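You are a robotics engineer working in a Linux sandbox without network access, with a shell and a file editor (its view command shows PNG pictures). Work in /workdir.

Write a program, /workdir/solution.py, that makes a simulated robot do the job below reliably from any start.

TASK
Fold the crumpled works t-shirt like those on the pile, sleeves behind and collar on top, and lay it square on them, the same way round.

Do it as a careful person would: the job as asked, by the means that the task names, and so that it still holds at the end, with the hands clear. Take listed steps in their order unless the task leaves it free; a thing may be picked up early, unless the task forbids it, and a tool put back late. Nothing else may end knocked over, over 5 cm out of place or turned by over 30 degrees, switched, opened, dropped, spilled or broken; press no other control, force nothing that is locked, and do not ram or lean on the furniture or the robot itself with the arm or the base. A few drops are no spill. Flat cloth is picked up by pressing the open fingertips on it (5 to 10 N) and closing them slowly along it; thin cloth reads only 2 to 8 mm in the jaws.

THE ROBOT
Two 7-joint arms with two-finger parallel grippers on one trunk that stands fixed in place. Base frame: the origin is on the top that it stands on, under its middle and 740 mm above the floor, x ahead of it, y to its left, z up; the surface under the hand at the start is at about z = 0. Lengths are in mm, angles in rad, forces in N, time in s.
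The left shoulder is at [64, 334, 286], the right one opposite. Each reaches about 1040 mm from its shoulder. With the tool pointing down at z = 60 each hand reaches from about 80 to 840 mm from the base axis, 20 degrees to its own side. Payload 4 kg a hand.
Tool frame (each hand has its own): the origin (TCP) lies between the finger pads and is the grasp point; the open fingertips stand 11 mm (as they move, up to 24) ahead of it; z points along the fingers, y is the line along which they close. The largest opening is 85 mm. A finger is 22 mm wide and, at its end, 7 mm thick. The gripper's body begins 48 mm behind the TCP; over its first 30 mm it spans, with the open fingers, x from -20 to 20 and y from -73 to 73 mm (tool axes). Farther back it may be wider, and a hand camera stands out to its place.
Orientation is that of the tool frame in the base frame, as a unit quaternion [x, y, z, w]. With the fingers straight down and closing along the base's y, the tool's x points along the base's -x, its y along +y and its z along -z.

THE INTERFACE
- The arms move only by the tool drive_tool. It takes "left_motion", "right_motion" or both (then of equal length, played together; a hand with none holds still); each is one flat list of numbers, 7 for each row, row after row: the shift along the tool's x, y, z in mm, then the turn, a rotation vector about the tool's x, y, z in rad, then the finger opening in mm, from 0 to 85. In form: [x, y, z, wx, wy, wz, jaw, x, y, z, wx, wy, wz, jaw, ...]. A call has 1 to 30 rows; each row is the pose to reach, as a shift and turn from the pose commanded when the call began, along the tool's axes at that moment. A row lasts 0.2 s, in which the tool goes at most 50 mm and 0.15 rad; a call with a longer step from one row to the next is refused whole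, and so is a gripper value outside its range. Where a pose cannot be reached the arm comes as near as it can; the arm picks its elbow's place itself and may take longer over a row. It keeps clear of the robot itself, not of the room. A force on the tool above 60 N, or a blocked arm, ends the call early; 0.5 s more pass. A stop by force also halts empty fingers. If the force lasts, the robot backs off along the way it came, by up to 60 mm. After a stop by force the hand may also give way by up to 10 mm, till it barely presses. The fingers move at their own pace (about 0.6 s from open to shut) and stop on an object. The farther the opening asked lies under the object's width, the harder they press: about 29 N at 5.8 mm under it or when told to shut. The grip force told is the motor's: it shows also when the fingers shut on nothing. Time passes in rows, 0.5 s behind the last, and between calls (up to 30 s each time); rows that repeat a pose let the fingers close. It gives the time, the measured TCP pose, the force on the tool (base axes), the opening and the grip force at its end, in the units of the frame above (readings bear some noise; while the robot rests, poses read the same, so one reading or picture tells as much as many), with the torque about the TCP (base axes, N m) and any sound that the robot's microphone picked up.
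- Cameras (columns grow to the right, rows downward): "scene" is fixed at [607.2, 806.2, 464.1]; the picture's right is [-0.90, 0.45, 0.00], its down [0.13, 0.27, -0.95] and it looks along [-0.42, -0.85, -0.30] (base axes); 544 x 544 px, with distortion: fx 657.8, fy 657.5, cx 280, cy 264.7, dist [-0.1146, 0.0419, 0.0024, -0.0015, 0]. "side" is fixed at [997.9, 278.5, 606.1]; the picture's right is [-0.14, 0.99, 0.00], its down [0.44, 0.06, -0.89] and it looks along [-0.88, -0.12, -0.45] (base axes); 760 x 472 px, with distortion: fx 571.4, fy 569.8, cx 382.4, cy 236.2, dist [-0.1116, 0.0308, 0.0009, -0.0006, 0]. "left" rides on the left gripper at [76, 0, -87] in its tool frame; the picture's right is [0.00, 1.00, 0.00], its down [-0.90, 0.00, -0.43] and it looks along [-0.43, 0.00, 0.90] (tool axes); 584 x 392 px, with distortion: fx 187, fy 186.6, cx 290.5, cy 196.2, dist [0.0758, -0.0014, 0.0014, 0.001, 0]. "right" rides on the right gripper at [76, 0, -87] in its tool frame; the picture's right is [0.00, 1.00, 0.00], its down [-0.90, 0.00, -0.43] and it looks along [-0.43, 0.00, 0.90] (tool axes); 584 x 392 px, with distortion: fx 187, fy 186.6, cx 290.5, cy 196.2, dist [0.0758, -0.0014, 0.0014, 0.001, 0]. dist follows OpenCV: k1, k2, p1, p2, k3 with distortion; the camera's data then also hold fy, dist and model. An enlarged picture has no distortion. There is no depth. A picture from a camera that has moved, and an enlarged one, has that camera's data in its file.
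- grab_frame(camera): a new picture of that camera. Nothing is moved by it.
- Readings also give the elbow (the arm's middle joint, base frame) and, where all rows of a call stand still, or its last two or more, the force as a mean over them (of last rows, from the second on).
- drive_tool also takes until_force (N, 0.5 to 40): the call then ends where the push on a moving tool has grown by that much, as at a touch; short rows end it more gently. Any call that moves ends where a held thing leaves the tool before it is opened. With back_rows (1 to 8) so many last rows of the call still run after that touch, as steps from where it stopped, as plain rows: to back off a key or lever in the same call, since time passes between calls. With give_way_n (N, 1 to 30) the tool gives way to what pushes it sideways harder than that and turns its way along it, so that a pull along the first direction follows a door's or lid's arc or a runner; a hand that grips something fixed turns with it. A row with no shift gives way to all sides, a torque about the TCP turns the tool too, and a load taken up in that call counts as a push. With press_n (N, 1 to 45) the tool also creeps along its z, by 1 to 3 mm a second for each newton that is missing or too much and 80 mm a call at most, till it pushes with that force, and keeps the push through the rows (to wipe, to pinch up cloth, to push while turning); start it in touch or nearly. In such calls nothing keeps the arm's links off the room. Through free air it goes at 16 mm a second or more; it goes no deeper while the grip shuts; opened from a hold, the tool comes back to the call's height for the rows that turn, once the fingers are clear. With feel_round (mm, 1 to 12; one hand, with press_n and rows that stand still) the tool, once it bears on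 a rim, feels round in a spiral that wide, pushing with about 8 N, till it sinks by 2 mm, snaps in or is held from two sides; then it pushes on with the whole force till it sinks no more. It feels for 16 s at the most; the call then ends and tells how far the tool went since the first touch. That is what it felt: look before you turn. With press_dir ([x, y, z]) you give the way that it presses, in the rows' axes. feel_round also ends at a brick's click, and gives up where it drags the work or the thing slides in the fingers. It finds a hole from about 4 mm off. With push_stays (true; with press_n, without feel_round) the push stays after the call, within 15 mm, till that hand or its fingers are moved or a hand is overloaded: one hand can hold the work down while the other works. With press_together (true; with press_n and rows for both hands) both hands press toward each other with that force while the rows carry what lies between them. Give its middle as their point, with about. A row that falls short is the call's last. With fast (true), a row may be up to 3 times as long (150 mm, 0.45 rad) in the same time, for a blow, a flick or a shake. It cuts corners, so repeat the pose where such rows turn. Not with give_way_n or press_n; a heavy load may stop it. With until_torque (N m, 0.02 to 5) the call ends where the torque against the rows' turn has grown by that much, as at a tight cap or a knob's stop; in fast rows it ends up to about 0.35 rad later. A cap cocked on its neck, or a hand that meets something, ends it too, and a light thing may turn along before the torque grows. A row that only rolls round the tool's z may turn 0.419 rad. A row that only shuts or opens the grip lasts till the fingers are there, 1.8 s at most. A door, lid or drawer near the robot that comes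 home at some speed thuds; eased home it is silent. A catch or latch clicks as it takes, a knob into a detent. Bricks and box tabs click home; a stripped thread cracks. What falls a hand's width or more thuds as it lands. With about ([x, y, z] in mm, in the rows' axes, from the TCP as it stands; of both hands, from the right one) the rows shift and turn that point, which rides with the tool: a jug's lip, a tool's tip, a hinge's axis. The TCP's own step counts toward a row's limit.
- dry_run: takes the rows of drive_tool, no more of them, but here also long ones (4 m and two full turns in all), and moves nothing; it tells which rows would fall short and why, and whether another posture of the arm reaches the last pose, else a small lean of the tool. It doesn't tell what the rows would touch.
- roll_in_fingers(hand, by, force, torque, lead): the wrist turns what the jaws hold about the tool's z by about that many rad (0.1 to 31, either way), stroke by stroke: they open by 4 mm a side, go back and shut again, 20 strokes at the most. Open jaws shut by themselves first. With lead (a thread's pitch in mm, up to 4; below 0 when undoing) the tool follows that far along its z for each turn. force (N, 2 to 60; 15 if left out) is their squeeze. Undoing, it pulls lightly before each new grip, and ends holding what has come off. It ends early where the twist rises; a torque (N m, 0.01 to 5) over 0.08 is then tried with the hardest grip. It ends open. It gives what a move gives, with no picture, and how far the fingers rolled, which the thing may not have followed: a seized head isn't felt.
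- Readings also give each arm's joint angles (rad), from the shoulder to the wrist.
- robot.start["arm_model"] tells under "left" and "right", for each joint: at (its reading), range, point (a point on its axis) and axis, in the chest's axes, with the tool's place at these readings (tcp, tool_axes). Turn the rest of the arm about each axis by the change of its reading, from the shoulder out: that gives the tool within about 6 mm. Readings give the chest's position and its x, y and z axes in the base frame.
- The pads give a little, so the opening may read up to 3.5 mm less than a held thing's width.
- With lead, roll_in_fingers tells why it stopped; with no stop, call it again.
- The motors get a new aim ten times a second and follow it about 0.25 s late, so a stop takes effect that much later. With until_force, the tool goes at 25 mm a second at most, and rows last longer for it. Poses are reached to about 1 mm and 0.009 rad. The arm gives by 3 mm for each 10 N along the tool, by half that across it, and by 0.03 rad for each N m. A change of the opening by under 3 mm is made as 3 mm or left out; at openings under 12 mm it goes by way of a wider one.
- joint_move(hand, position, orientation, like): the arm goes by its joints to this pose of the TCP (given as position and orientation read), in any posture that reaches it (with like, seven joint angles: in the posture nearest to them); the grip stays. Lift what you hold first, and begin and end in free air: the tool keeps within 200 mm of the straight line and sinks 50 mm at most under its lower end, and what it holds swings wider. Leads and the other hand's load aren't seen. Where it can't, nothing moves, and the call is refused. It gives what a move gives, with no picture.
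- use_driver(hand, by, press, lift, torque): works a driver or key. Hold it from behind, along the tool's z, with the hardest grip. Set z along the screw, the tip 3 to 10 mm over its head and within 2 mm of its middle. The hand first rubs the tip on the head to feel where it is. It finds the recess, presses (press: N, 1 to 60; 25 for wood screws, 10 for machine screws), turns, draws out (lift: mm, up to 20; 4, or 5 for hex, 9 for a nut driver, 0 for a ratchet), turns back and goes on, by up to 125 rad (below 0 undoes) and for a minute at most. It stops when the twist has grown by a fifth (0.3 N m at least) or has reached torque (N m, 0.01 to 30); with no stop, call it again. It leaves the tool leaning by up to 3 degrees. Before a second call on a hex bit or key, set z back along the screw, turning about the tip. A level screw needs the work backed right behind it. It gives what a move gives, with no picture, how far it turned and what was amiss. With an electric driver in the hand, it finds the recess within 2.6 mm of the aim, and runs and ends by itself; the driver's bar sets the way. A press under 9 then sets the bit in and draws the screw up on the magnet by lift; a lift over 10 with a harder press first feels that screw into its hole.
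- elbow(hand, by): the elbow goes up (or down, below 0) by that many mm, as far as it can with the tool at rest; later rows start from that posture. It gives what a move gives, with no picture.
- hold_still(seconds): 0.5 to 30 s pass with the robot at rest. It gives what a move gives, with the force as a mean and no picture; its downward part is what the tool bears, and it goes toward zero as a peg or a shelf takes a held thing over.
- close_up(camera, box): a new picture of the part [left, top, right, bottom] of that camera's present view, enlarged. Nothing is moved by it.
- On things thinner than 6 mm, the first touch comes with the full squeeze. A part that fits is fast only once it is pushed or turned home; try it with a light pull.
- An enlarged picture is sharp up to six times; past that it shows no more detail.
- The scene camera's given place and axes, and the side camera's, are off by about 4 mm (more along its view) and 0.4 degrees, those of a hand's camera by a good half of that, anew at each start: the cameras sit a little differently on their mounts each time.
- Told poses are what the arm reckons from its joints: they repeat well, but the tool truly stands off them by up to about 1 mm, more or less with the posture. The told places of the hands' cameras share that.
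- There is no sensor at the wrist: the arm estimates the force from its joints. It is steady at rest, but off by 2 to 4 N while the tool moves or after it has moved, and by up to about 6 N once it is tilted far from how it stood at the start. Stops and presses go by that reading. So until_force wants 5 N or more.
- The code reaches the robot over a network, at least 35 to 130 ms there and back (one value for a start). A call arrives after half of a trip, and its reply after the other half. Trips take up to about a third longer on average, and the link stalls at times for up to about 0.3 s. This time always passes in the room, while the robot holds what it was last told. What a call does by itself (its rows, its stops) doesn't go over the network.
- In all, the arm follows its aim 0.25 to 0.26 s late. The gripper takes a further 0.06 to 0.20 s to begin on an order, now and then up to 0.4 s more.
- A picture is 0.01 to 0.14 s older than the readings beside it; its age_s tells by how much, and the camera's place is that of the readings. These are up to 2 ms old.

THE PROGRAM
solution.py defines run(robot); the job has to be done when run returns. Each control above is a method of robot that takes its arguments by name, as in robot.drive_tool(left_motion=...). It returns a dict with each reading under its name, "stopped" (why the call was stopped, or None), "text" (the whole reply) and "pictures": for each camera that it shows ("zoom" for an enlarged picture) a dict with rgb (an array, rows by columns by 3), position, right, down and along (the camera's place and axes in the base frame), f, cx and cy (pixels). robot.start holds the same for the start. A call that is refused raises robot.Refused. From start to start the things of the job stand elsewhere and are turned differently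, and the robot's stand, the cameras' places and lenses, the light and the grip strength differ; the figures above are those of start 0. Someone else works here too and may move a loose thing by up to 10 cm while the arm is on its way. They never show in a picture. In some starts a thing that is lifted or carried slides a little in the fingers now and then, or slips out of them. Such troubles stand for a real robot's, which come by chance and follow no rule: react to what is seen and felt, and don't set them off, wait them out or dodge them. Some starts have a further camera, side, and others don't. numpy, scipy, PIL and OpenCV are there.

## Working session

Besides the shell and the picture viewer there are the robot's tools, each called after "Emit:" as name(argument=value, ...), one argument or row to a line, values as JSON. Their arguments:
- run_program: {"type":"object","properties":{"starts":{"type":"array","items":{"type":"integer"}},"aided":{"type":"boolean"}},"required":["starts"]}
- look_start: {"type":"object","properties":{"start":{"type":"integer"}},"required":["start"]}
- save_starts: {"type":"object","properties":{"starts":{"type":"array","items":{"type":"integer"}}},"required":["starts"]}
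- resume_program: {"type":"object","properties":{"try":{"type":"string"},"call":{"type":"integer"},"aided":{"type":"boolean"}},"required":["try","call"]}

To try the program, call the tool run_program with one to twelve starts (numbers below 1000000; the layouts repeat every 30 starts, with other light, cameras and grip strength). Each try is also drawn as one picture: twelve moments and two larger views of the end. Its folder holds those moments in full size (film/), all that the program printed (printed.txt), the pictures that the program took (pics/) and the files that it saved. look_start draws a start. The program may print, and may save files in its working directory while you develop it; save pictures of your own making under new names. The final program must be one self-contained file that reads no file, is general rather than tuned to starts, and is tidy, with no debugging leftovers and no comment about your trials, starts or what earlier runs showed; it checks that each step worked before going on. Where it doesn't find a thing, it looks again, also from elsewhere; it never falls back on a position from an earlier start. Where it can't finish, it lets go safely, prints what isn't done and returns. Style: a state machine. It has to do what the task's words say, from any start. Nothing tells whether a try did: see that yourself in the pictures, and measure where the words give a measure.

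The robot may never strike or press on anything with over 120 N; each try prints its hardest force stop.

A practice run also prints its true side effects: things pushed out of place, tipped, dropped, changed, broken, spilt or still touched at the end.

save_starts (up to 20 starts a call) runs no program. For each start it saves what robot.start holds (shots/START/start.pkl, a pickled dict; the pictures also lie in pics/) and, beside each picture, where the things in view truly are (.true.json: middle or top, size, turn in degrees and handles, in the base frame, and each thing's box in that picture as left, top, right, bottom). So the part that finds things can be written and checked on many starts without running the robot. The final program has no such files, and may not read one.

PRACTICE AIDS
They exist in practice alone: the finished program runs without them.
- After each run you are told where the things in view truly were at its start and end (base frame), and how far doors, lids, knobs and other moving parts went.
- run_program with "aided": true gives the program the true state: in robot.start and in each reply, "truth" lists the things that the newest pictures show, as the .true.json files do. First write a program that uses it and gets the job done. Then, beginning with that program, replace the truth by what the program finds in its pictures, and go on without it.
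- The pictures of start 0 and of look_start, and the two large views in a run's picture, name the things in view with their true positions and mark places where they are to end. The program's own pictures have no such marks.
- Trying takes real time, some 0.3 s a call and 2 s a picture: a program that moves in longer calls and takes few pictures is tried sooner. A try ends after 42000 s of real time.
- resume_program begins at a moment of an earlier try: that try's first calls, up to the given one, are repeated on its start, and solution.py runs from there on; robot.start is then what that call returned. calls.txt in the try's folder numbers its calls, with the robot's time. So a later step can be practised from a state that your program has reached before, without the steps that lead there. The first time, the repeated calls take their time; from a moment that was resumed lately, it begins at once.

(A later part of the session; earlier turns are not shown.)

```bash
cd /workdir; ls; wc -l prog/*.py
```

```text
__pycache__
an.py
build.sh
ed.py
ev1.py
ev2.py
ex
fin.py
geo.py
hf.py
hf2.py
hf3.py
lay.py
lg.sh
lo1.py
mf.sh
mk.sh
mont.py
ms.py
mt.py
mu.py
pics
pk.py
pks.py
prog
prog_011
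prog_013
runs
rv.py
sheet.py
shots
sim
solution.py
src
st.sh
start0
t1.py
t2.py
t3.py
t4.py
tj.py
v
   300 prog/a_motion.py
   209 prog/b_vision.py
   643 prog/c_job.py
    92 prog/d_debug.py
  1244 prog/dev.py
  1152 prog/final.py
  3640 total
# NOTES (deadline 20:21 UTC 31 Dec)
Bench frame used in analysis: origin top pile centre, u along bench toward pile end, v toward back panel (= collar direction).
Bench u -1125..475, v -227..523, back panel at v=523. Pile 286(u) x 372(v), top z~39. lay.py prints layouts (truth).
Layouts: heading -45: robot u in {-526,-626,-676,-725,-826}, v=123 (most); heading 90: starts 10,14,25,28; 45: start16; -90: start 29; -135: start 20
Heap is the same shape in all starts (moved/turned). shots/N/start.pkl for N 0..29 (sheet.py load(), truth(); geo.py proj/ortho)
Sim is VERY slow: ~40-80 s real per sim s while cloth moves (2 s per sim s when it sleeps). run_program blocks. grab_frame reply has no readings.
drive_tool keeps posture (elbow may drift to the mast and rows fall short) -> use joint_move(like=) for posture.
Fold idea: get shoulders -> drape in half (face up, lower half under) -> pinch both ends of side fold line x=143 -> lift -> drape on pile (far flap under).
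```

```bash
cd /workdir; cat prog/a_motion.py
```

```text
"""Folds the crumpled t-shirt and lays it on the pile of folded ones.

The shirt is hung from its lowest tip, hand after hand, until the hands have its diagonal; the tip that
then hangs lowest is the other sleeve. Held by both sleeves it is laid out. Lifting it by a fold line and
laying it down again tucks the rest behind: first the lower half, then, on the pile, both sides.
"""
from contextlib import suppress

import cv2
import numpy as np
from scipy import ndimage
from scipy.spatial.transform import Rotation

PI = np.pi
UP = np.array([0.0, 0.0, 1.0])
LEVEL = np.zeros(3)
HANDS = ("left", "right")
SIDE = {"left": 1, "right": -1}


class Mishap(Exception):
    """A step did not give what it should."""


def vec(*values):
    return np.array(values, float)


def length(v):
    return np.linalg.norm(v, axis=-1)


def unit(v):
    return v / (length(v)[..., None] + 1e-9)


def heading(angle):
    return vec(np.cos(angle), np.sin(angle), 0.0)


def bearing(v):
    return float(np.arctan2(v[1], v[0]))


def wrap(angle):
    return (angle + PI) % (2 * PI) - PI


def at_height(p, z):
    return vec(p[0], p[1], z)


def turn(rotation_vector):
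    return Rotation.from_rotvec(rotation_vector).as_matrix()


def turn_between(first, second):
    return Rotation.from_matrix(first.T @ second).as_rotvec()


def other(hand):
    return HANDS[hand == "left"]


def pose(tip, yaw, tilt=LEVEL):
    """A hand's pose: its shut fingertips, the way its camera stands out, and the way its fingers tilt."""
    return np.r_[tip, yaw, tilt]


def gap(a, b, c, d):
    """Distances between the line pieces a-b and c-d."""
    e, f, g = b - a, d - c, a - c
    ee, ef, ff, eg, fg = ((p * q).sum(-1) for p, q in ((e, e), (e, f), (f, f), (e, g), (f, g)))
    s = np.clip((ef * fg - ff * eg) / (ee * ff - ef * ef + 1e-3), 0, 1)
    t = np.clip((ef * s + fg) / (ff + 1e-6), 0, 1)
    s = np.clip((ef * t - eg) / (ee + 1e-6), 0, 1)
    return length(g + s[..., None] * e - t[..., None] * f)


class Site:
    """Level axes on the bench: u to the right of a shirt as one looks at it, v toward its collar."""

    def __init__(self, origin, angle):
        self.origin, self.angle = at_height(origin, 0), angle
        self.u, self.v = heading(angle), heading(angle + PI / 2)

    def at(self, u, v, z=0.0):
        return self.origin + np.multiply.outer(u, self.u) + np.multiply.outer(v, self.v) + np.multiply.outer(z, UP)

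    def of(self, p):
        return (p - self.origin) @ self.u, (p - self.origin) @ self.v

    def shifted(self, u, v, angle=0.0):
        return Site(self.at(u, v), self.angle + angle)


class Arm:
    """The geometry of one arm with its elbow up."""

    UPPER, FORE, HAND, FINGER = 421.0, 314.0, 334.0, 24.0
    LEANS = np.arange(-0.9, 2.2, 0.01)
    RADII = vec(48, 48, 44, 44, 26, 24, 16)

    def __init__(self, model, chest):
        points = np.array(model["point"]) + chest
        self.shoulder = at_height(points[0], points[1][2])

    def outward(self, p):
        return bearing(p[:3] - self.shoulder)

    def easier_yaw(self, p, yaw):
        """Of the two yaws that give the same closing line, the one that turns the wrist less."""
        return yaw if abs(wrap(yaw - self.outward(p))) < PI / 2 else yaw + PI

    def stance(self, wish):
        """Tilts the hand as little more as the arm needs. Gives the tool's axes, elbow, wrist and strain."""
        tip, yaw = wish[:3], wish[3]
        tilts = wish[4:] + np.outer(self.LEANS, heading(self.outward(tip)))
        angle = length(tilts)[:, None]
        fingers = unit(tilts) * np.sin(angle) - UP * np.cos(angle)
        wrist = tip - self.HAND * fingers
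        reach = wrist - self.shoulder
        span, out = length(reach), reach * (1, 1, 0)
        bend = np.arccos(np.clip((span ** 2 - self.UPPER ** 2 - self.FORE ** 2) / (2 * self.UPPER * self.FORE), -1, 1))
        rise = np.arctan2(length(out), reach[:, 2]) - np.arctan2(self.FORE * np.sin(bend), self.UPPER + self.FORE * np.cos(bend))
        elbow = self.shoulder + self.UPPER * (unit(out) * np.sin(rise)[:, None] + np.outer(np.cos(rise), UP))
        flex = np.arccos(np.clip((unit(wrist - elbow) * fingers).sum(1), -1, 1))
        strain = np.maximum.reduce([(span - np.interp(tip[2], [60, 280], [724, 705])) / 300, bend - 2.42, flex - 1.85,
                                    (130 - out @ heading(self.outward(tip))) / 300, 0 * span])
        i = np.argmin(100 * strain + np.abs(self.LEANS))
        axes = turn(np.cross(tilts[i], UP)) @ np.column_stack([heading(yaw), heading(yaw - PI / 2), -UP])
        return axes, elbow[i], wrist[i], strain[i]

    def links(self, tip, axes, elbow):
        """The ends of the rods, RADII thick, that enclose the arm."""
        x, y, z = axes.T
        wrist, palm = tip - self.HAND * z, tip - 85 * z
        ends = [(at_height(self.shoulder, 0), self.shoulder), (self.shoulder, elbow), (elbow, wrist), (wrist, palm - 45 * z),
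                (palm - 45 * y, palm + 45 * y), (palm - 40 * z, palm + 76 * x - 35 * z), (palm, tip - 12 * z)]
        return np.array(ends).transpose(1, 0, 2)

    def joints(self, wish):
        """Rough joint angles for a pose."""
        axes, elbow, wrist, _ = self.stance(wish)
        out = self.outward(wrist)
        upper, fore, hand = (np.arctan2(d @ heading(out), d[2]) % (2 * PI) for d in (elbow - self.shoulder, wrist - elbow, axes[:, 2]))
        return [float(wrap(q)) for q in (-out, upper, 0, fore - upper, 0, hand - fore, out - wish[3])]


class Body:
    """The robot's moves in the base frame."""

    MAST = np.array([[[0, 0, 0], [-90, 0, 105], [-10, 0, 110]], [[0, 0, 60], [75, 0, 105], [-185, 0, 740]]], float)
    MAST_RADII = vec(48, 26, 20)

    def __init__(self, robot):
        self.robot, self.reading = robot, robot.start
        chest = vec(*robot.start["chest position"])
        self.arms = {hand: Arm(robot.start["arm_model"][hand], chest) for hand in HANDS}
        self.jaw = {hand: 85.0 for hand in HANDS}
        self.holding = []

    def tool(self, hand):
        return vec(*self.reading[hand + "_position"]), Rotation.from_quat(self.reading[hand + "_orientation"]).as_matrix()

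    def tip(self, hand):
        point, axes = self.tool(hand)
        return point + Arm.FINGER * axes[:, 2]

    def pose(self, hand):
        tip, axes = self.tip(hand), self.tool(hand)[1]
        tilt = unit(at_height(axes[:, 2], 0)) * np.arccos(np.clip(-axes[2, 2], -1, 1))
        return pose(tip, bearing(turn(np.cross(UP, tilt)) @ axes[:, 0]), tilt)

    def offset(self, hand, shift):
        return self.pose(hand) + pose(shift, 0)

    def has_cloth(self, hand):
        return self.jaw[hand] == 0 and self.reading[hand + "_width"] > 1.0

    def rods(self):
        """Starts, ends and radii of the rods that enclose the robot as it stands."""
        links = [self.arms[h].links(self.tip(h), self.tool(h)[1], vec(*self.reading[h + "_elbow"])) for h in HANDS]
        return (*np.concatenate([*links, self.MAST], axis=1), np.r_[Arm.RADII, Arm.RADII, self.MAST_RADII])

    def drive(self, rows, **options):
        """Plays rows of (fingertip, axes, opening) for each hand, from where the hands stand."""
        motions = {}
        for hand, path in rows.items():
            origin, start = self.tool(hand)
            motions[hand + "_motion"] = [float(x) for tip, axes, jaw in path for x in (
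                *(start.T @ (tip - Arm.FINGER * axes[:, 2] - origin)), *turn_between(start, axes), jaw)]
            self.jaw[hand] = path[-1][2]
        self.reading = self.robot.drive_tool(**motions, **options)

    def rows(self, ways, step):
        """Cuts the hands' ways into rows. Gives them with the number of the leg that each belongs to."""
        def unwound(hand, wish):
            out = self.arms[hand].outward(wish)
            return pose(at_height(wish, max(wish[2], 0)), out + wrap(wish[3] - out), wish[4:])

        stops = {hand: [unwound(hand, wish) for wish in (self.pose(hand), *way)] for hand, way in ways.items()}
        last = {hand: (self.tip(hand), self.tool(hand)[1]) for hand in ways}
        rows, legs = {hand: [] for hand in ways}, []
        for leg in range(max(map(len, ways.values()))):
            fine, cost = {}, np.full(16, 1e-4)
            for hand, way in ways.items():
                wishes = np.linspace(stops[hand][min(leg, len(way))], stops[hand][min(leg + 1, len(way))], 17)[1:]
                fine[hand] = [last[hand]] + [(wish[:3], self.arms[hand].stance(wish)[0]) for wish in wishes]
                last[hand] = fine[hand][-1]
                tips, axes = map(np.array, zip(*fine[hand]))
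                turns = Rotation.from_matrix(axes[:-1].transpose(0, 2, 1) @ axes[1:]).magnitude()
                shifts = length(np.diff(tips - Arm.FINGER * axes[:, :, 2], axis=0))
                cost = np.maximum.reduce([cost, shifts / step, turns / 0.14])
            total = np.r_[0, np.cumsum(cost)]
            for k in np.interp(np.linspace(0, total[-1], int(np.ceil(total[-1])) + 1)[1:], total, np.arange(17)):
                i = min(int(k), 15)
                legs.append(leg)
                for hand, path in fine.items():
                    (tip, axes), (next_tip, next_axes) = path[i:i + 2]
                    rows[hand].append((tip + (next_tip - tip) * (k - i), axes @ turn(turn_between(axes, next_axes) * (k - i)), self.jaw[hand]))
        return rows, legs

    def move(self, ways, step=47.0, jaw=None, rest=0):
        """Takes the hands together through their lists of poses, and checks that what they hold comes along."""
        self.jaw.update({hand: float(jaw) for hand in ways if jaw is not None and hand not in self.holding})
        setbacks = 0
        while True:
            rows, legs = self.rows(ways, step)
            self.drive({hand: (path + path[-1:] * rest)[:30] for hand, path in rows.items()})
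            self.check_holds()
            misses = np.max([[length(tip - self.tip(hand)) for tip, _, _ in path[:30]] for hand, path in rows.items()], axis=0)
            stuck = self.reading["stopped"] or misses[-1] > 14
            if not stuck and len(legs) <= 30:
                return
            setbacks += bool(stuck)
            if setbacks > 2:
                raise Mishap(f"the hands did not get there ({self.reading['stopped']})")
            if stuck:
                self.raise_elbows(ways)
            leg = legs[min(np.argmin(misses) + 1, len(legs) - 1)] if stuck else legs[30]
            ways = {hand: way[min(leg, len(way) - 1):] for hand, way in ways.items()}

    def feel(self, ways, force):
        """Moves slowly until something resists; tells whether anything did."""
        self.drive({hand: path[:30] for hand, path in self.rows(ways, 20.0)[0].items()}, until_force=force)
        self.check_holds()
        return bool(self.reading["stopped"])

    def swing(self, hand, wish):
        """Goes by the joints, which leaves the elbow up."""
        arm = self.arms[hand]
        axes = arm.stance(wish)[0]
        try:
            self.reading = self.robot.joint_move(
                hand=hand, position=(wish[:3] - Arm.FINGER * axes[:, 2]).tolist(), like=arm.joints(wish),
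                orientation=Rotation.from_matrix(axes).as_quat().tolist())
        except self.robot.Refused:
            self.move({hand: [wish]})

    def raise_elbows(self, hands=HANDS):
        """Mends the posture of arms that have drifted away from elbow up."""
        for hand in hands:
            astray = self.arms[hand].stance(self.pose(hand))[1] - self.reading[hand + "_elbow"]
            twist = abs(self.reading[hand + "_joint angles"][2])
            if twist > 1.6 and hand not in self.holding and self.tip(hand)[2] > 240:
                self.swing(hand, self.pose(hand))
            elif length(astray) > (30 if 0.5 < twist < 1.6 else 80):
                with suppress(self.robot.Refused):
                    self.reading = self.robot.elbow(hand=hand, by=float(max(astray[2], 0) + 15))

    def set_jaws(self, hands, openings, **options):
        self.drive({hand: [(self.tip(hand), self.tool(hand)[1], float(jaw)) for jaw in openings] for hand in hands}, **options)

    def pinch(self, spots, jaw):
        """Comes down on lying cloth, presses and shuts. If a hand gets none, all of these let go again."""
        self.move({hand: [spot + pose(110 * UP, 0), spot + pose(10 * UP, 0)] for hand, spot in spots.items()}, jaw=jaw)
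        self.set_jaws(spots, [jaw] * 6, press_n=7)
        self.set_jaws(spots, [0.7 * jaw, 0.4 * jaw, 0], press_n=7)
        if self.reading["stopped"]:
            self.set_jaws(spots, [0, 0], press_n=7)
        if all(map(self.has_cloth, spots)):
            self.holding += spots
            return True
        self.set_jaws(spots, [jaw])
        self.move({hand: [self.offset(hand, 120 * UP)] for hand in spots})
        return False

    def let_go(self, hands, jaw=50):
        self.holding = [hand for hand in self.holding if hand not in hands]
        self.set_jaws(hands, [jaw])

    def check_holds(self):
        kept = [hand for hand in self.holding if self.has_cloth(hand)]
        if kept != self.holding:
            self.holding = kept
            raise Mishap("the cloth slipped out of the fingers")

    def view(self, camera):
        return View(self.robot.grab_frame(camera=camera)["pictures"][camera], self, camera)
```

```bash
cd /workdir; cat prog/b_vision.py
```

```text
class View:
    """A picture, read at points of the room."""

    def __init__(self, picture, body, camera):
        self.picture, self.place = picture, vec(*picture["position"])
        self.rgb = cv2.GaussianBlur(picture["rgb"].astype("f4"), (0, 0), 0.6)
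        self.free = np.full(self.rgb.shape[:2], 1e6, "f4")   # how far each pixel sees before it meets the robot
        balls = []
        for i, (start, end, radius) in enumerate(zip(*body.rods())):
            if camera not in HANDS or i // len(Arm.RADII) != HANDS.index(camera) or i % len(Arm.RADII) < 2:
                centres = np.linspace(start, end, int(length(end - start) / 20) + 2)
                balls += [(depth, column, row, radius + 8) for column, row, depth in zip(*self.project(centres))]
        for depth, column, row, radius in sorted(balls, reverse=True):
            if column != -9 and depth > radius:
                cv2.circle(self.free, (int(column), int(row)), int(picture["f"] * radius / depth), float(depth - radius), -1)
        if camera in HANDS:
            rows, columns = np.indices(self.free.shape)
            x, y = np.abs(columns - picture["cx"]) / picture["f"], (rows - picture["cy"]) / picture["f"]
            self.free[(y > 0.14) & ((x > 0.3) | (y > 0.62) | (body.jaw[camera] < 80))] = 0

    def project(self, points):
        picture = self.picture
        x, y, depth = ((points - self.place) @ vec(*picture[axis]) for axis in ("right", "down", "along"))
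        depth = np.maximum(depth, 1e-3)
        x, y = x / depth, y / depth
        r2 = np.minimum(x * x + y * y, 9)
        k1, k2, p1, p2, k3 = picture.get("dist", (0,) * 5)
        radial = 1 + r2 * (k1 + r2 * (k2 + r2 * k3))
        column = picture["f"] * (x * radial + 2 * p1 * x * y + p2 * (r2 + 2 * x * x)) + picture["cx"]
        row = picture.get("fy", picture["f"]) * (y * radial + p1 * (r2 + 2 * y * y) + 2 * p2 * x * y) + picture["cy"]
        return np.where(r2 < 6, column, -9).astype("f4"), np.where(r2 < 6, row, -9).astype("f4"), depth

    def inside(self, points):
        """How far points lie inside the field of view."""
        column, row, depth = self.project(points)
        rows, columns = self.free.shape
        return np.minimum.reduce([column, columns - column, row, rows - row]) * depth / self.picture["f"]

    def read(self, points):
        """The colours at a grid of points, and which of them are in sight."""
        column, row, depth = self.project(points)
        free = cv2.remap(self.free, column, row, cv2.INTER_NEAREST, borderValue=0)
        return cv2.remap(self.rgb, column, row, cv2.INTER_LINEAR, borderMode=cv2.BORDER_REPLICATE), free > depth


def is_blue(rgb):
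    red, green, blue = np.moveaxis(rgb, -1, 0)
    return ((blue - red) / (blue + red + 12) > 0.17) & (blue > 1.08 * green)


class Map:
    """What some views show on a level grid over a site."""

    def __init__(self, views, site, u_range, v_range, pitch=2.0, height=6.0):
        self.site, self.pitch = site, pitch
        self.u, self.v = np.meshgrid(*(np.arange(low, high + 1.0, pitch) for low, high in (u_range, v_range)))
        self.points = site.at(self.u, self.v, height(site.at(self.u, self.v)) if callable(height) else height)
        colours, seen = map(np.array, zip(*(view.read(self.points) for view in views)))
        count = np.maximum(seen.sum(0), 1)
        self.seen = seen.any(0)
        self.rgb = (colours * seen[..., None]).sum(0) / count[..., None]
        self.blue = ndimage.binary_opening((is_blue(colours) & seen).sum(0) > 0.6 * count)
        self.cloth = ndimage.binary_fill_holes(ndimage.binary_closing(self.blue, iterations=2) | self.blue)
        self.bare = self.seen & ~self.cloth

    def largest(self, mask, least_area=0.0):
        labels, count = ndimage.label(mask)
        areas = np.bincount(labels.ravel())[1:] * self.pitch ** 2
        if count == 0 or areas.max() < least_area:
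            return None
        return labels == 1 + np.argmax(areas)

    def creases(self, mask):
        """How much darker than their surroundings the darkest lines within the mask are."""
        brightness = np.log(self.rgb[..., 2] + 8)
        return np.percentile((cv2.GaussianBlur(brightness, (0, 0), 6) - cv2.GaussianBlur(brightness, (0, 0), 1.2))[mask], 99)

    def outmost(self, mask, way):
        """The middle of the mask's end in that direction, and the way from there into the cloth."""
        points = self.points[mask]
        reach = points @ way
        end = points[reach > reach.max() - 5].mean(0)
        return at_height(end, 0), unit(at_height(points[length(points - end) < 55].mean(0) - end - way, 0))


class Pile:
    """The folded shirts: a rectangle with sloping shoulders and a collar."""

    def __init__(self, site, width=280.0, long=362.0, top=38.0):
        self.site, self.width, self.long, self.top = site, width, long, top

    def outside(self, points):
        """How far points lie outside the pile's rectangle; below 0 inside it."""
        u, v = self.site.of(points)
        u, v = np.abs(u) - self.width / 2, np.abs(v) - self.long / 2
        return np.hypot(np.maximum(u, 0), np.maximum(v, 0)) + np.minimum(np.maximum(u, v), 0)

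    def off_sight(self, eye, points):
        """How far the lines of sight through these points pass from the pile."""
        rays = (points - eye) / np.maximum(eye[2] - points[..., 2:], 1)
        return np.minimum(*(self.outside(eye + rays * (eye[2] - z)) for z in (0, self.top)))

    def shifted(self, u, v):
        return Pile(self.site.shifted(u, v), self.width, self.long, self.top)

    def surface(self, points):
        """The height of cloth that is draped over the pile."""
        return 6 + self.top * np.clip(1 - self.outside(points) / 50, 0, 1)

    def outline(self):
        u, v = self.width / 2, self.long / 2
        half = [(u, -v), (u, v - 35), (0.52 * u, v), (0.3 * u, v - 14)]
        return self.site.at(*np.array(half + [(-a, b) for a, b in half[::-1]]).T)

    def rim(self, offset):
        """Evenly spaced points all round the outline, that far outside it."""
        corners = self.outline()
        return np.vstack([np.linspace(a, b, int(length(b - a) / 10) + 2)[1:-1] + offset * np.cross(unit(b - a), UP)
                          for a, b in zip(corners, np.roll(corners, -1, axis=0))])

    @staticmethod
    def search(views):
        """The place in these views that looks most like the pile, or None."""
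        chart = Map(views, Site(LEVEL, 0.0), (-700, 1100), (-1000, 1000), 8.0, 30.0)
        evidence = chart.cloth.astype("f4") - chart.bare
        u, v = np.meshgrid(*[np.arange(-256, 257, 8.0)] * 2)
        best = (0.72, None)
        for angle in np.arange(0, PI, PI / 24):
            outside = Pile(Site(LEVEL, angle)).outside(np.dstack([u, v, 0 * u]))
            inner, ring = (outside < -8) & (outside > -50), (outside > 14) & (outside < 45)
            scores = cv2.filter2D(evidence, -1, (inner / inner.sum() - ring / ring.sum()).astype("f4") / 2, borderType=cv2.BORDER_CONSTANT)
            if scores.max() > best[0]:
                best = (scores.max(), Pile(Site(chart.points.reshape(-1, 3)[scores.argmax()], angle)))
        return best[1]

    def refit(self, view, either_way=False):
        """Fits the outline to a view from above; gives the fitted pile, or None if it does not show."""
        chart = Map([view], self.site, (-300, 300), (-330, 330), 2.0, self.top - 6)
        evidence = cv2.GaussianBlur(chart.cloth.astype("f4") - chart.bare, (0, 0), 1.5)

        def shaped(values):
            return Pile(self.site.shifted(values[0], values[1], values[2] / 200), *values[3:], self.top)

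        def score(values):
            u, v = self.site.of(np.stack([shaped(values).rim(offset) for offset in (-9, -1)]))
            inner, outer = ndimage.map_coordinates(evidence, [(v + 330) / 2, (u + 300) / 2], order=1).mean(1)
            return (inner - outer) / 2

        blob = chart.largest(ndimage.binary_opening(chart.cloth & (self.outside(chart.points) < 60), iterations=8), 50000)
        if blob is None:
            return None
        (u, v), sides, degrees = cv2.minAreaRect(np.c_[chart.u[blob], chart.v[blob]].astype("f4"))
        rough, fits = vec(u, v, 50 * wrap(4 * np.radians(degrees)), self.width, self.long), []
        for half_turns in range(1 + either_way):
            values = rough + (0, 0, 200 * PI * half_turns, 0, 0)
            for size in (6, 6, 3, 3, 1.5, 1.5, 0.7):
                for change in size * np.eye(5):
                    values = max((values, values + change, values - change), key=score)
            fits.append(values)
        values = max(fits, key=score)
        if score(values) > 0.45:
            return shaped(values)
        return shaped(rough) if not either_way and np.abs(sorted(sides) - rough[3:]).max() < 50 else None


class Logo:
    """The print on the shirts' front, as it shows on the pile."""

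    U_RANGE, V_RANGE, SEARCH = vec(-110, 110), vec(-80, 50), vec(-60, 60)

    def __init__(self, view, pile):
        self.pattern = Map([view], pile.site, self.U_RANGE, self.V_RANGE, height=pile.top).rgb[..., 0].astype("f4")

    def find(self, view, site, height):
        """The site of a folded shirt that would have its print where the view shows one, or None."""
        best = (0.5, None)
        for angle in np.arange(-0.24, 0.25, 0.02):
            chart = Map([view], site.shifted(0, 0, angle), self.U_RANGE + self.SEARCH, self.V_RANGE + self.SEARCH, height=height)
            scores = cv2.matchTemplate(chart.rgb[..., 0].astype("f4"), self.pattern, cv2.TM_CCOEFF_NORMED)
            if scores.max() > best[0]:
                v, u = self.SEARCH[0] + chart.pitch * vec(*np.unravel_index(scores.argmax(), scores.shape))
                best = (scores.max(), chart.site.shifted(u, v))
        return best[1]


class Bench:
    """The bench's front edge and its back panel, which run along the pile's u axis."""

    PANEL_HEIGHT = 470.0

    def __init__(self, view, pile):
        self.site = pile.site
        chart = Map([view], self.site, (-200, 200), (-700, 900), 6.0, 0.0)
        tint = np.log((chart.rgb[..., :1] + 4) / (chart.rgb[..., 1:] + 4))
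        bare = chart.seen & ~ndimage.binary_dilation(chart.cloth, iterations=3)
        usual = np.median(tint[bare & (np.abs(chart.v - pile.long / 2) < 150)], axis=0)
        strange = (bare & (length(tint - usual) > 0.1)).sum(1) > 0.6 * bare.sum(1) - ~chart.seen.any(1)
        v = chart.v[:, 0]
        self.front = max(v[strange & (v < -pile.long / 2)], default=v[0]) + 3
        self.back = min(v[strange & (v > pile.long / 2 + 60)], default=v[-1]) - 3

    def inside(self, points):
        v = self.site.of(points)[1]
        return np.minimum(v - self.front, self.back - 30 - v)

    def off_panel(self, points):
        return np.maximum(self.back - 30 - self.site.of(points)[1], points[..., 2] - self.PANEL_HEIGHT)
```

```bash
cd /workdir; sed -n 1,330p prog/c_job.py
```

```text
class Shirt:
    """The measures of the t-shirt, in mm."""

    HALF_BODY = 225.0
    DIAGONAL = 740.0          # between the pinches at a sleeve's tip and at the opposite corner of the hem
    SPAN = 690.0              # between the pinches at the tips of both sleeves
    HEM_DROP = 495.0          # how far the hem hangs under the held sleeves
    PIT_TO_FOLD = 79.0        # from an armpit to the cross fold
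    TOP_TO_FOLD = 176.0       # from the line between the sleeves' tips to the cross fold
    COLLAR_DROP = 360.0       # how far the collar hangs under the held cross fold
    SIDE_HOLDS = vec(22, 240)  # from the cross fold to the pinches on the side fold
    SLEEVE_DROP = 490.0       # how far the far sleeve hangs under the held side fold


AHEAD, ACROSS = heading(0.0), heading(PI / 2)


class Job:
    """The state machine: each state does one step, checks it and gives the next state."""

    TIME_LIMIT = 520.0
    REFOLD_UNTIL = 340.0
    MISHAP_LIMIT = 8
    HANG_HEIGHT = 850.0
    SHOW_HEIGHT = 570.0

    def __init__(self, robot):
        self.body = Body(robot)
        self.arms = self.body.arms
        self.fixtures = [(LEVEL, 95)] + [(at_height(arm.shoulder, 0), 50) for arm in self.arms.values()]
        self.bench = self.logo = self.home = self.pile = None
        self.station = self.hem_at = self.fold_at = self.side_hands = None
        self.first_hand, self.first_way = None, -0.5
        self.span = self.drop = self.lobe_place = self.hem_hand = None
        self.pile_pushed = self.pile_placed = self.rough_hold = False
        self.poor_holds = self.missed_tips = 0
        self.undone = ["the shirt is not folded and on the pile"]

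    def run(self):
        state, mishaps = self.survey, 0
        while state:
            try:
                state = state()
            except (Mishap, self.body.robot.Refused) as mishap:
                print("Set back:", mishap)
                mishaps += 1
                closing = state in (self.give_up, self.return_pile, self.finish)
                state = (None if state == self.finish else self.finish) if closing else self.recover
            late = self.body.reading["time"] > self.TIME_LIMIT or mishaps > self.MISHAP_LIMIT
            if late and state in (self.recover, self.pick_up, self.place_pile, self.take_lowest):
                state = self.give_up
        print("Not done: " + "; ".join(self.undone) if self.undone else "The shirt lies folded on the pile.")

    # Room and reach

    def clear(self, points):
        """The distance from points on the bench to its edges and to the robot's feet."""
        return np.minimum.reduce([self.bench.inside(points), *(length((points - centre)[..., :2]) - radius for centre, radius in self.fixtures)])

    def room(self, points):
        """The distance from points on the bench to the nearest edge or thing."""
        return np.minimum(self.clear(points), self.pile.outside(points))

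    def lane(self, pile, shift):
        """How far a pile that slides by that shift passes from the robot's feet."""
        return min(pile.outside(np.linspace(centre, centre - shift, 8)).min() - radius for centre, radius in self.fixtures)

    def reach(self, hand, points):
        """How far points lie inside the ring in which that hand can pinch upright."""
        distance = length((points - self.arms[hand].shoulder)[..., :2])
        return np.minimum(distance - 245, 770 - distance)

    def ease(self, poses):
        """The least margin of these poses of the hands: of reach, and from the robot and the back panel."""
        margins, links = [], []
        for hand, wish in poses.items():
            axes, elbow, _, strain = self.arms[hand].stance(wish)
            starts, ends = self.arms[hand].links(wish[:3], axes, elbow)
            links.append((starts[:, None], ends[:, None]))
            margins += [np.min(gap(*links[-1], *Body.MAST) - Arm.RADII[:, None] - Body.MAST_RADII),
                        np.min(self.bench.off_panel(np.linspace(starts, ends, 5)) - Arm.RADII), 100 - 3000 * strain]
        if len(links) == 2:
            margins.append(np.min(gap(*links[0], links[1][0][:, 0], links[1][1][:, 0]) - Arm.RADII[:, None] - Arm.RADII))
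        return min(margins)

    def ease_of(self, ways):
        return min(self.ease(dict(zip(ways, poses))) for poses in zip(*ways.values()))

    def easiest(self, hand, poses, enough):
        """The first of these poses that has enough margin beside the other arm as it stands, or else the best."""
        return max(poses, key=lambda wish: min(self.ease({hand: wish, other(hand): self.body.pose(other(hand))}), enough))

    def headroom(self, hand, points):
        """The margin of that hand when it holds something up at these points."""
        distance, nearest = length((points - self.arms[hand].shoulder)[..., :2]), np.interp(points[..., 2], [300, 500, 800], [150, 290, 400])
        return np.minimum.reduce([distance - nearest, 800 - distance, self.bench.off_panel(points) - 50, points[..., 0] - 150])

    def best_spot(self, margins, angles=(0.0,)):
        """The spot ahead of the robot, and the direction there, whose least margin is greatest."""
        points = Site(LEVEL, 0.0).at(*np.mgrid[200:601:10, -400:401:10].reshape(2, -1))
        merits = np.array([np.min(margins(points, heading(angle)), axis=0) for angle in angles])
        i, j = np.unravel_index(np.argmax(merits), merits.shape)
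        return points[j], heading(angles[i])

    def waiting(self, hand):
        """A pose out on the hand's own side."""
        poses = [pose(at_height(self.arms[hand].shoulder + distance * heading(SIDE[hand] * angle), 330), 0.0)
                 for distance, angle in ((390, 0.35), (390, 0.1), (350, -0.15), (310, -0.5))]
        return max(poses, key=lambda wish: min(self.ease({hand: wish}), 50))

    def raised(self, hand, height):
        """The hand's present pose, lifted to that height if it is lower."""
        return self.body.offset(hand, max(0, height - self.body.tip(hand)[2]) * UP)

    def hands_along(self, way):
        """The hands in their order along that direction."""
        return sorted(HANDS, key=lambda hand: self.arms[hand].shoulder @ way)

    def upright(self, hand, tip, closing, tilt=LEVEL):
        """A pose whose fingers close along the given direction."""
        return pose(tip, self.arms[hand].easier_yaw(tip, bearing(closing) + PI / 2), tilt)

    def facing(self, hand, tip, way, tilt=LEVEL):
        """A pose with the camera that way, as nearly as the wrist allows."""
        out = self.arms[hand].outward(tip)
        return pose(tip, out + np.clip(wrap(bearing(way) - out), -1.7, 1.7), tilt)

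    def at_rim(self, hand, tip, outward):
        """A pose for a pinch at the cloth's rim: with the camera outward, unless something stands there."""
        poses = [self.facing(hand, tip, outward)]
        for tilt, angle in ((0, 0.7), (0.3, 0.7), (0.3, 1.4), (0.5, 1.4)):
            for way in map(heading, bearing(outward) + vec(angle, -angle)):
                poses.append(self.facing(hand, tip, way, -tilt * way))
        return self.easiest(hand, poses, 25)

    def overhead(self, hand, centre, wide_way, height=440.0):
        """A pose from which the hand's camera sees the bench round a point."""
        wish = self.upright(hand, at_height(centre, height), wide_way)
        for _ in range(3):
            axes = self.arms[hand].stance(wish)[0]
            eye, sight = wish[:3] + axes @ (76, 0, -111), axes @ (-0.09, 0, 1)
            wish[:2] += 0.6 * (centre - eye + sight * eye[2] / sight[2])[:2]
        return wish

    def nearest_hand(self, point):
        return max((hand for hand in HANDS if hand not in self.body.holding), key=lambda hand: self.reach(hand, point))

    def fixed_views(self):
        return [self.body.view(camera) for camera in ("scene", "side") if camera in self.body.robot.start["pictures"]]

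    # The ways of the three drapes

    def spread_ways(self, site, span=Shirt.SPAN, drop=Shirt.HEM_DROP):
        """Lays the shirt down with its hem at the site, and ends with the sleeves as far apart as there is room."""
        high = drop + self.pile.top
        for last in np.arange(span / 2, 190, -25):
            stops = [(span / 2, -10, high + 40, 0), (span / 2, -10, high, 0), (span / 2, 330, high - 330, 0.5), (last, 450, 75, 0.8)]
            ways = {hand: [self.upright(hand, site.at(side * u, v, z), site.v, tilt * site.v) for u, v, z, tilt in stops]
                    for side, hand in zip((-1, 1), self.hands_along(site.u))}
            if self.ease({hand: way[-1] for hand, way in ways.items()}) > 25:
                break
        return ways

    def half_fold_ways(self, site, span=2 * Shirt.HALF_BODY - 30):
        """Lays the shirt down collar first, so that its lower part comes to lie underneath and the fold at the site."""
        ways = {}
        for side, hand in zip((-1, 1), self.hands_along(site.u)):
            u = side * span / 2
            stops = [(400, Shirt.COLLAR_DROP + 50, 0.5), (395, Shirt.COLLAR_DROP + 12, 0.5), (320, Shirt.COLLAR_DROP - 65, 0.4),
                     (0, 12 + self.pile.surface(site.at(u, 0)), 0)]
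            ways[hand] = [self.upright(hand, site.at(u, v, z), site.v, tilt * site.v) for v, z, tilt in stops]
        return ways

    def side_hold(self, site, u, v, z=0.0, tilt=0.0):
        """A pose on the side fold, with the camera along it and away from the robot."""
        return pose(site.at(u, v, z), bearing(np.copysign(1, site.v @ AHEAD) * site.v), tilt * site.u)

    def side_fold_ways(self, pile, hands):
        """Lays the far sleeve and side on the pile, and the shirt's front back over them."""
        half = pile.width / 2
        stops = [(half - 232, 10, Shirt.SLEEVE_DROP + 55, 0), (half - 232, 10, Shirt.SLEEVE_DROP + 5, 0), (half + 27, 10, 280, 0.6),
                 (6, 4, 118, 0.6), (12 - half, 0, 26, 0.6)]
        return {hand: [self.side_hold(pile.site, u, v + along - pile.long / 2, pile.top + z, tilt) for u, v, z, tilt in stops]
                for along, hand in zip(Shirt.SIDE_HOLDS + (2, 5), hands)}

    def plan(self):
        """Chooses the nearest place for the pile at which both hands can do all three drapes; tells whether there is one."""
        def merit(ways, site):
            return min(self.ease_of(ways), self.clear(site.at(np.linspace(-1, 1, 5) * Shirt.HALF_BODY, 0)).min(), 25)

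        best, home = -40.0, self.home
        for u, v in sorted(((u, v) for u in range(-450, 151, 25) for v in (0, 130, 170, 210, 250)), key=lambda at: abs(at[0]) + at[1]):
            pile, cost = home.shifted(u, v), (abs(u) + v) / 100 + 8 * bool(u or v)
            sides, hands = max((min(self.ease_of(self.side_fold_ways(pile.shifted(slack, 0), hands)) for slack in (-20, 20)), hands)
                               for hands in (HANDS, HANDS[::-1]))
            margin = min(sides, self.lane(home, v * home.site.v), self.lane(pile, -u * home.site.u), 25,
                         self.bench.inside(pile.site.at(0, pile.long / 2)) - 30)
            if margin - cost > best:
                spread, hem_at = max((merit(self.spread_ways(site), site) - i, (0, along))
                                     for i, along in enumerate((-171, -215, -260)) for site in [pile.site.shifted(0, along)])
                halve, fold_at = max((merit(self.half_fold_ways(site), site) - i - j, (aside, along))
                                     for i, aside in enumerate(range(-140, -341, -40)) for j, along in enumerate((-190, -215, -240))
                                     for site in [pile.site.shifted(aside, along)])
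                if min(margin, spread, halve) - cost > best:
                    best = min(margin, spread, halve) - cost
                    self.station, self.hem_at, self.fold_at, self.side_hands = pile, hem_at, fold_at, hands
            if best > 25 - cost:
                break
        return best > -40

    # Steps that several states use

    def look_at_pile(self, either_way=False, hand=None):
        """Measures where the pile stands; gives the view."""
        site = self.pile.site
        hand = hand or self.nearest_hand(site.origin)
        for height, wide_way in ((420, site.v), (470, site.u)):
            self.body.move({hand: [self.overhead(hand, site.origin, wide_way, height)]}, jaw=85)
            view = self.body.view(hand)
            pile = self.pile.refit(view, either_way)
            if pile:
                self.pile = pile
                return view
        raise Mishap("the pile does not show where it was")

    def push_pile(self, goal, tolerance):
        """Slides the pile there with two fingertips at its side, and looks whether it has come."""
        body = self.body
        for _ in range(5):
            pile, rest = self.pile, goal.origin - self.pile.site.origin
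            if length(rest) < tolerance:
                return True
            legs = [(np.sign(rest @ axis) * axis, abs(rest @ axis), size / 2) for axis, size in ((goal.u, pile.width), (goal.v, pile.long))]
            way, distance, half = max(legs, key=lambda leg: (self.lane(pile, leg[1] * leg[0]) > 0, leg[1]))
            aside = rest - distance * way
            shift = distance * way + unit(aside) * min(length(aside), 0.1 * distance)
            strokes = [(hand, tilt, self.upright(hand, pile.site.origin - (half + 7 - 25 * max(tilt, 0)) * way + 3 * UP, np.cross(UP, way), tilt * way))
                       for tilt in (0.6 * (way @ unit(pile.site.origin) > 0.3), 0, -0.25) for hand in HANDS if hand not in body.holding]
            hand, _, wish = max(strokes, key=lambda s: min(self.ease_of({s[0]: np.linspace(s[2] - pose(30 * way, 0), s[2] + pose(shift, 0), 4)}), 30))
            ways = {idle: [self.waiting(idle)] for idle in HANDS if idle not in body.holding}
            body.move({**ways, hand: [wish + pose(200 * UP - 30 * way, 0), wish - pose(30 * way, 0)]}, jaw=85)
            body.move({hand: [wish + pose(shift, 0)]}, step=22)
            body.move({hand: [wish + pose(shift - 35 * way, 0), wish + pose(shift - 35 * way + 230 * UP, 0)]})
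            pile.site = Site(pile.site.origin + shift, goal.angle)
            self.look_at_pile(hand=hand)
        return False

    def loose_cloth(self, chart):
        """The largest piece of cloth on the bench beside the pile."""
        mask = chart.largest(chart.cloth & (self.pile.outside(chart.points) > 22) & (self.bench.inside(chart.points) > -20), 2500)
        if mask is None:
            raise Mishap("no cloth shows where the shirt should lie")
        return mask

    def pinch_tip(self, hand, guess, way):
        """Looks for the end of the lying cloth in that direction and pinches it."""
        for _ in range(3):
            over = self.at_rim(hand, guess + 20 * way, way)
            self.body.move({hand: [over + pose(270 * (UP - over[4:]), 0)]}, jaw=85)
            chart = Map([self.body.view(hand)], Site(guess, bearing(way)), (-260, 240), (-190, 190))
            tip, inward = chart.outmost(self.loose_cloth(chart), way)
            spot = tip + 20 * inward
            if length(tip - guess) < 150 or self.room(tip) < 25:
                if self.room(spot) < 25 or self.reach(hand, spot) < -60:
                    raise Mishap("the tip of the cloth lies out of reach")
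                if self.body.pinch({hand: self.at_rim(hand, spot, -inward)}, 45):
                    return
            guess = tip
        raise Mishap("the fingers got no hold of the tip")

    def lower_edge(self, view, site, long):
        """Places along a site's v axis, and how high over each the hanging cloth ends."""
        z, v = np.mgrid[10:500:5, -long:long + 1:5]
        points = site.at(0 * v, v, z)
        colours, seen = view.read(points)
        blue = ndimage.binary_opening(is_blue(colours) & seen & (self.pile.off_sight(view.place, points) > 15))
        labels, count = ndimage.label(blue | ~seen & ndimage.binary_closing(blue, np.ones((1, 30))))
        if count == 0:
            raise Mishap("no shirt hangs from the hands")
        cloth = labels == 1 + np.argmax(np.bincount(labels.ravel())[1:])
        return v[0], np.where(cloth, z, 500).min(0)

    def between_hands(self):
        return length(self.body.tip("left") - self.body.tip("right"))

    def holds(self, site, u, z, places):
        """Poses of hands that hold the cloth out along a site's v axis."""
        return {hand: self.facing(hand, site.at(u, v, z), SIDE[hand] * site.v + site.u) for hand, v in places.items()}

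    @staticmethod
    def ways_of(stops):
        return {hand: [stop[hand] for stop in stops] for hand in HANDS}

    def stretch(self, longest):
        """Draws the held cloth taut; gives the distance between the hands then."""
        left, right = map(self.body.tip, HANDS)
        pull = unit(left - right) * (longest - length(left - right)) / 2
        self.body.feel({hand: [self.body.offset(hand, SIDE[hand] * pull)] for hand in HANDS}, 6)
        return self.between_hands()

    def hang_up(self, holder):
        """Lifts the shirt over the bench, out of the way of the pile and of the other arm."""
        body, idle = self.body, other(holder)
        spot, _ = self.best_spot(lambda points, _: [
            self.bench.inside(points), self.headroom(holder, points + self.HANG_HEIGHT * UP) + 50,
            *(pile.outside(points) / 3 for pile in (self.pile, self.station)), length(points - at_height(self.arms[idle].shoulder, 0)) / 8])
        top = self.facing(holder, spot + self.HANG_HEIGHT * UP, AHEAD)
        steps = [self.raised(holder, 200), top - pose(300 * UP, 0), top] if length(top[:3] - body.tip(holder)) > 40 else [top]
        body.move({holder: steps, idle: [self.raised(idle, 200), self.waiting(idle)]}, jaw=85)

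    def look_down(self, hand, centre, wide_way):
        """Lifts both open hands off the cloth and looks at it with one."""
        body, idle = self.body, other(hand)
        clear = {h: body.offset(h, 130 * UP - 30 * body.tool(h)[1][:, 2]) for h in HANDS}
        body.move({hand: [clear[hand], self.overhead(hand, centre, wide_way)], idle: [clear[idle], self.waiting(idle)]}, jaw=85)
        body.raise_elbows()
        return body.view(hand)

    # States

    def survey(self):
        """Finds the pile, its height and the bench's edges."""
        body = self.body
        body.move({hand: [body.offset(hand, (500 - body.tip(hand)[2]) * UP)] for hand in HANDS})
        views = self.fixed_views()
        for angles in ((-0.3, 0.5), (1.3,), (2.1,)):
            for hand in HANDS:
                for angle in SIDE[hand] * vec(*angles):
```

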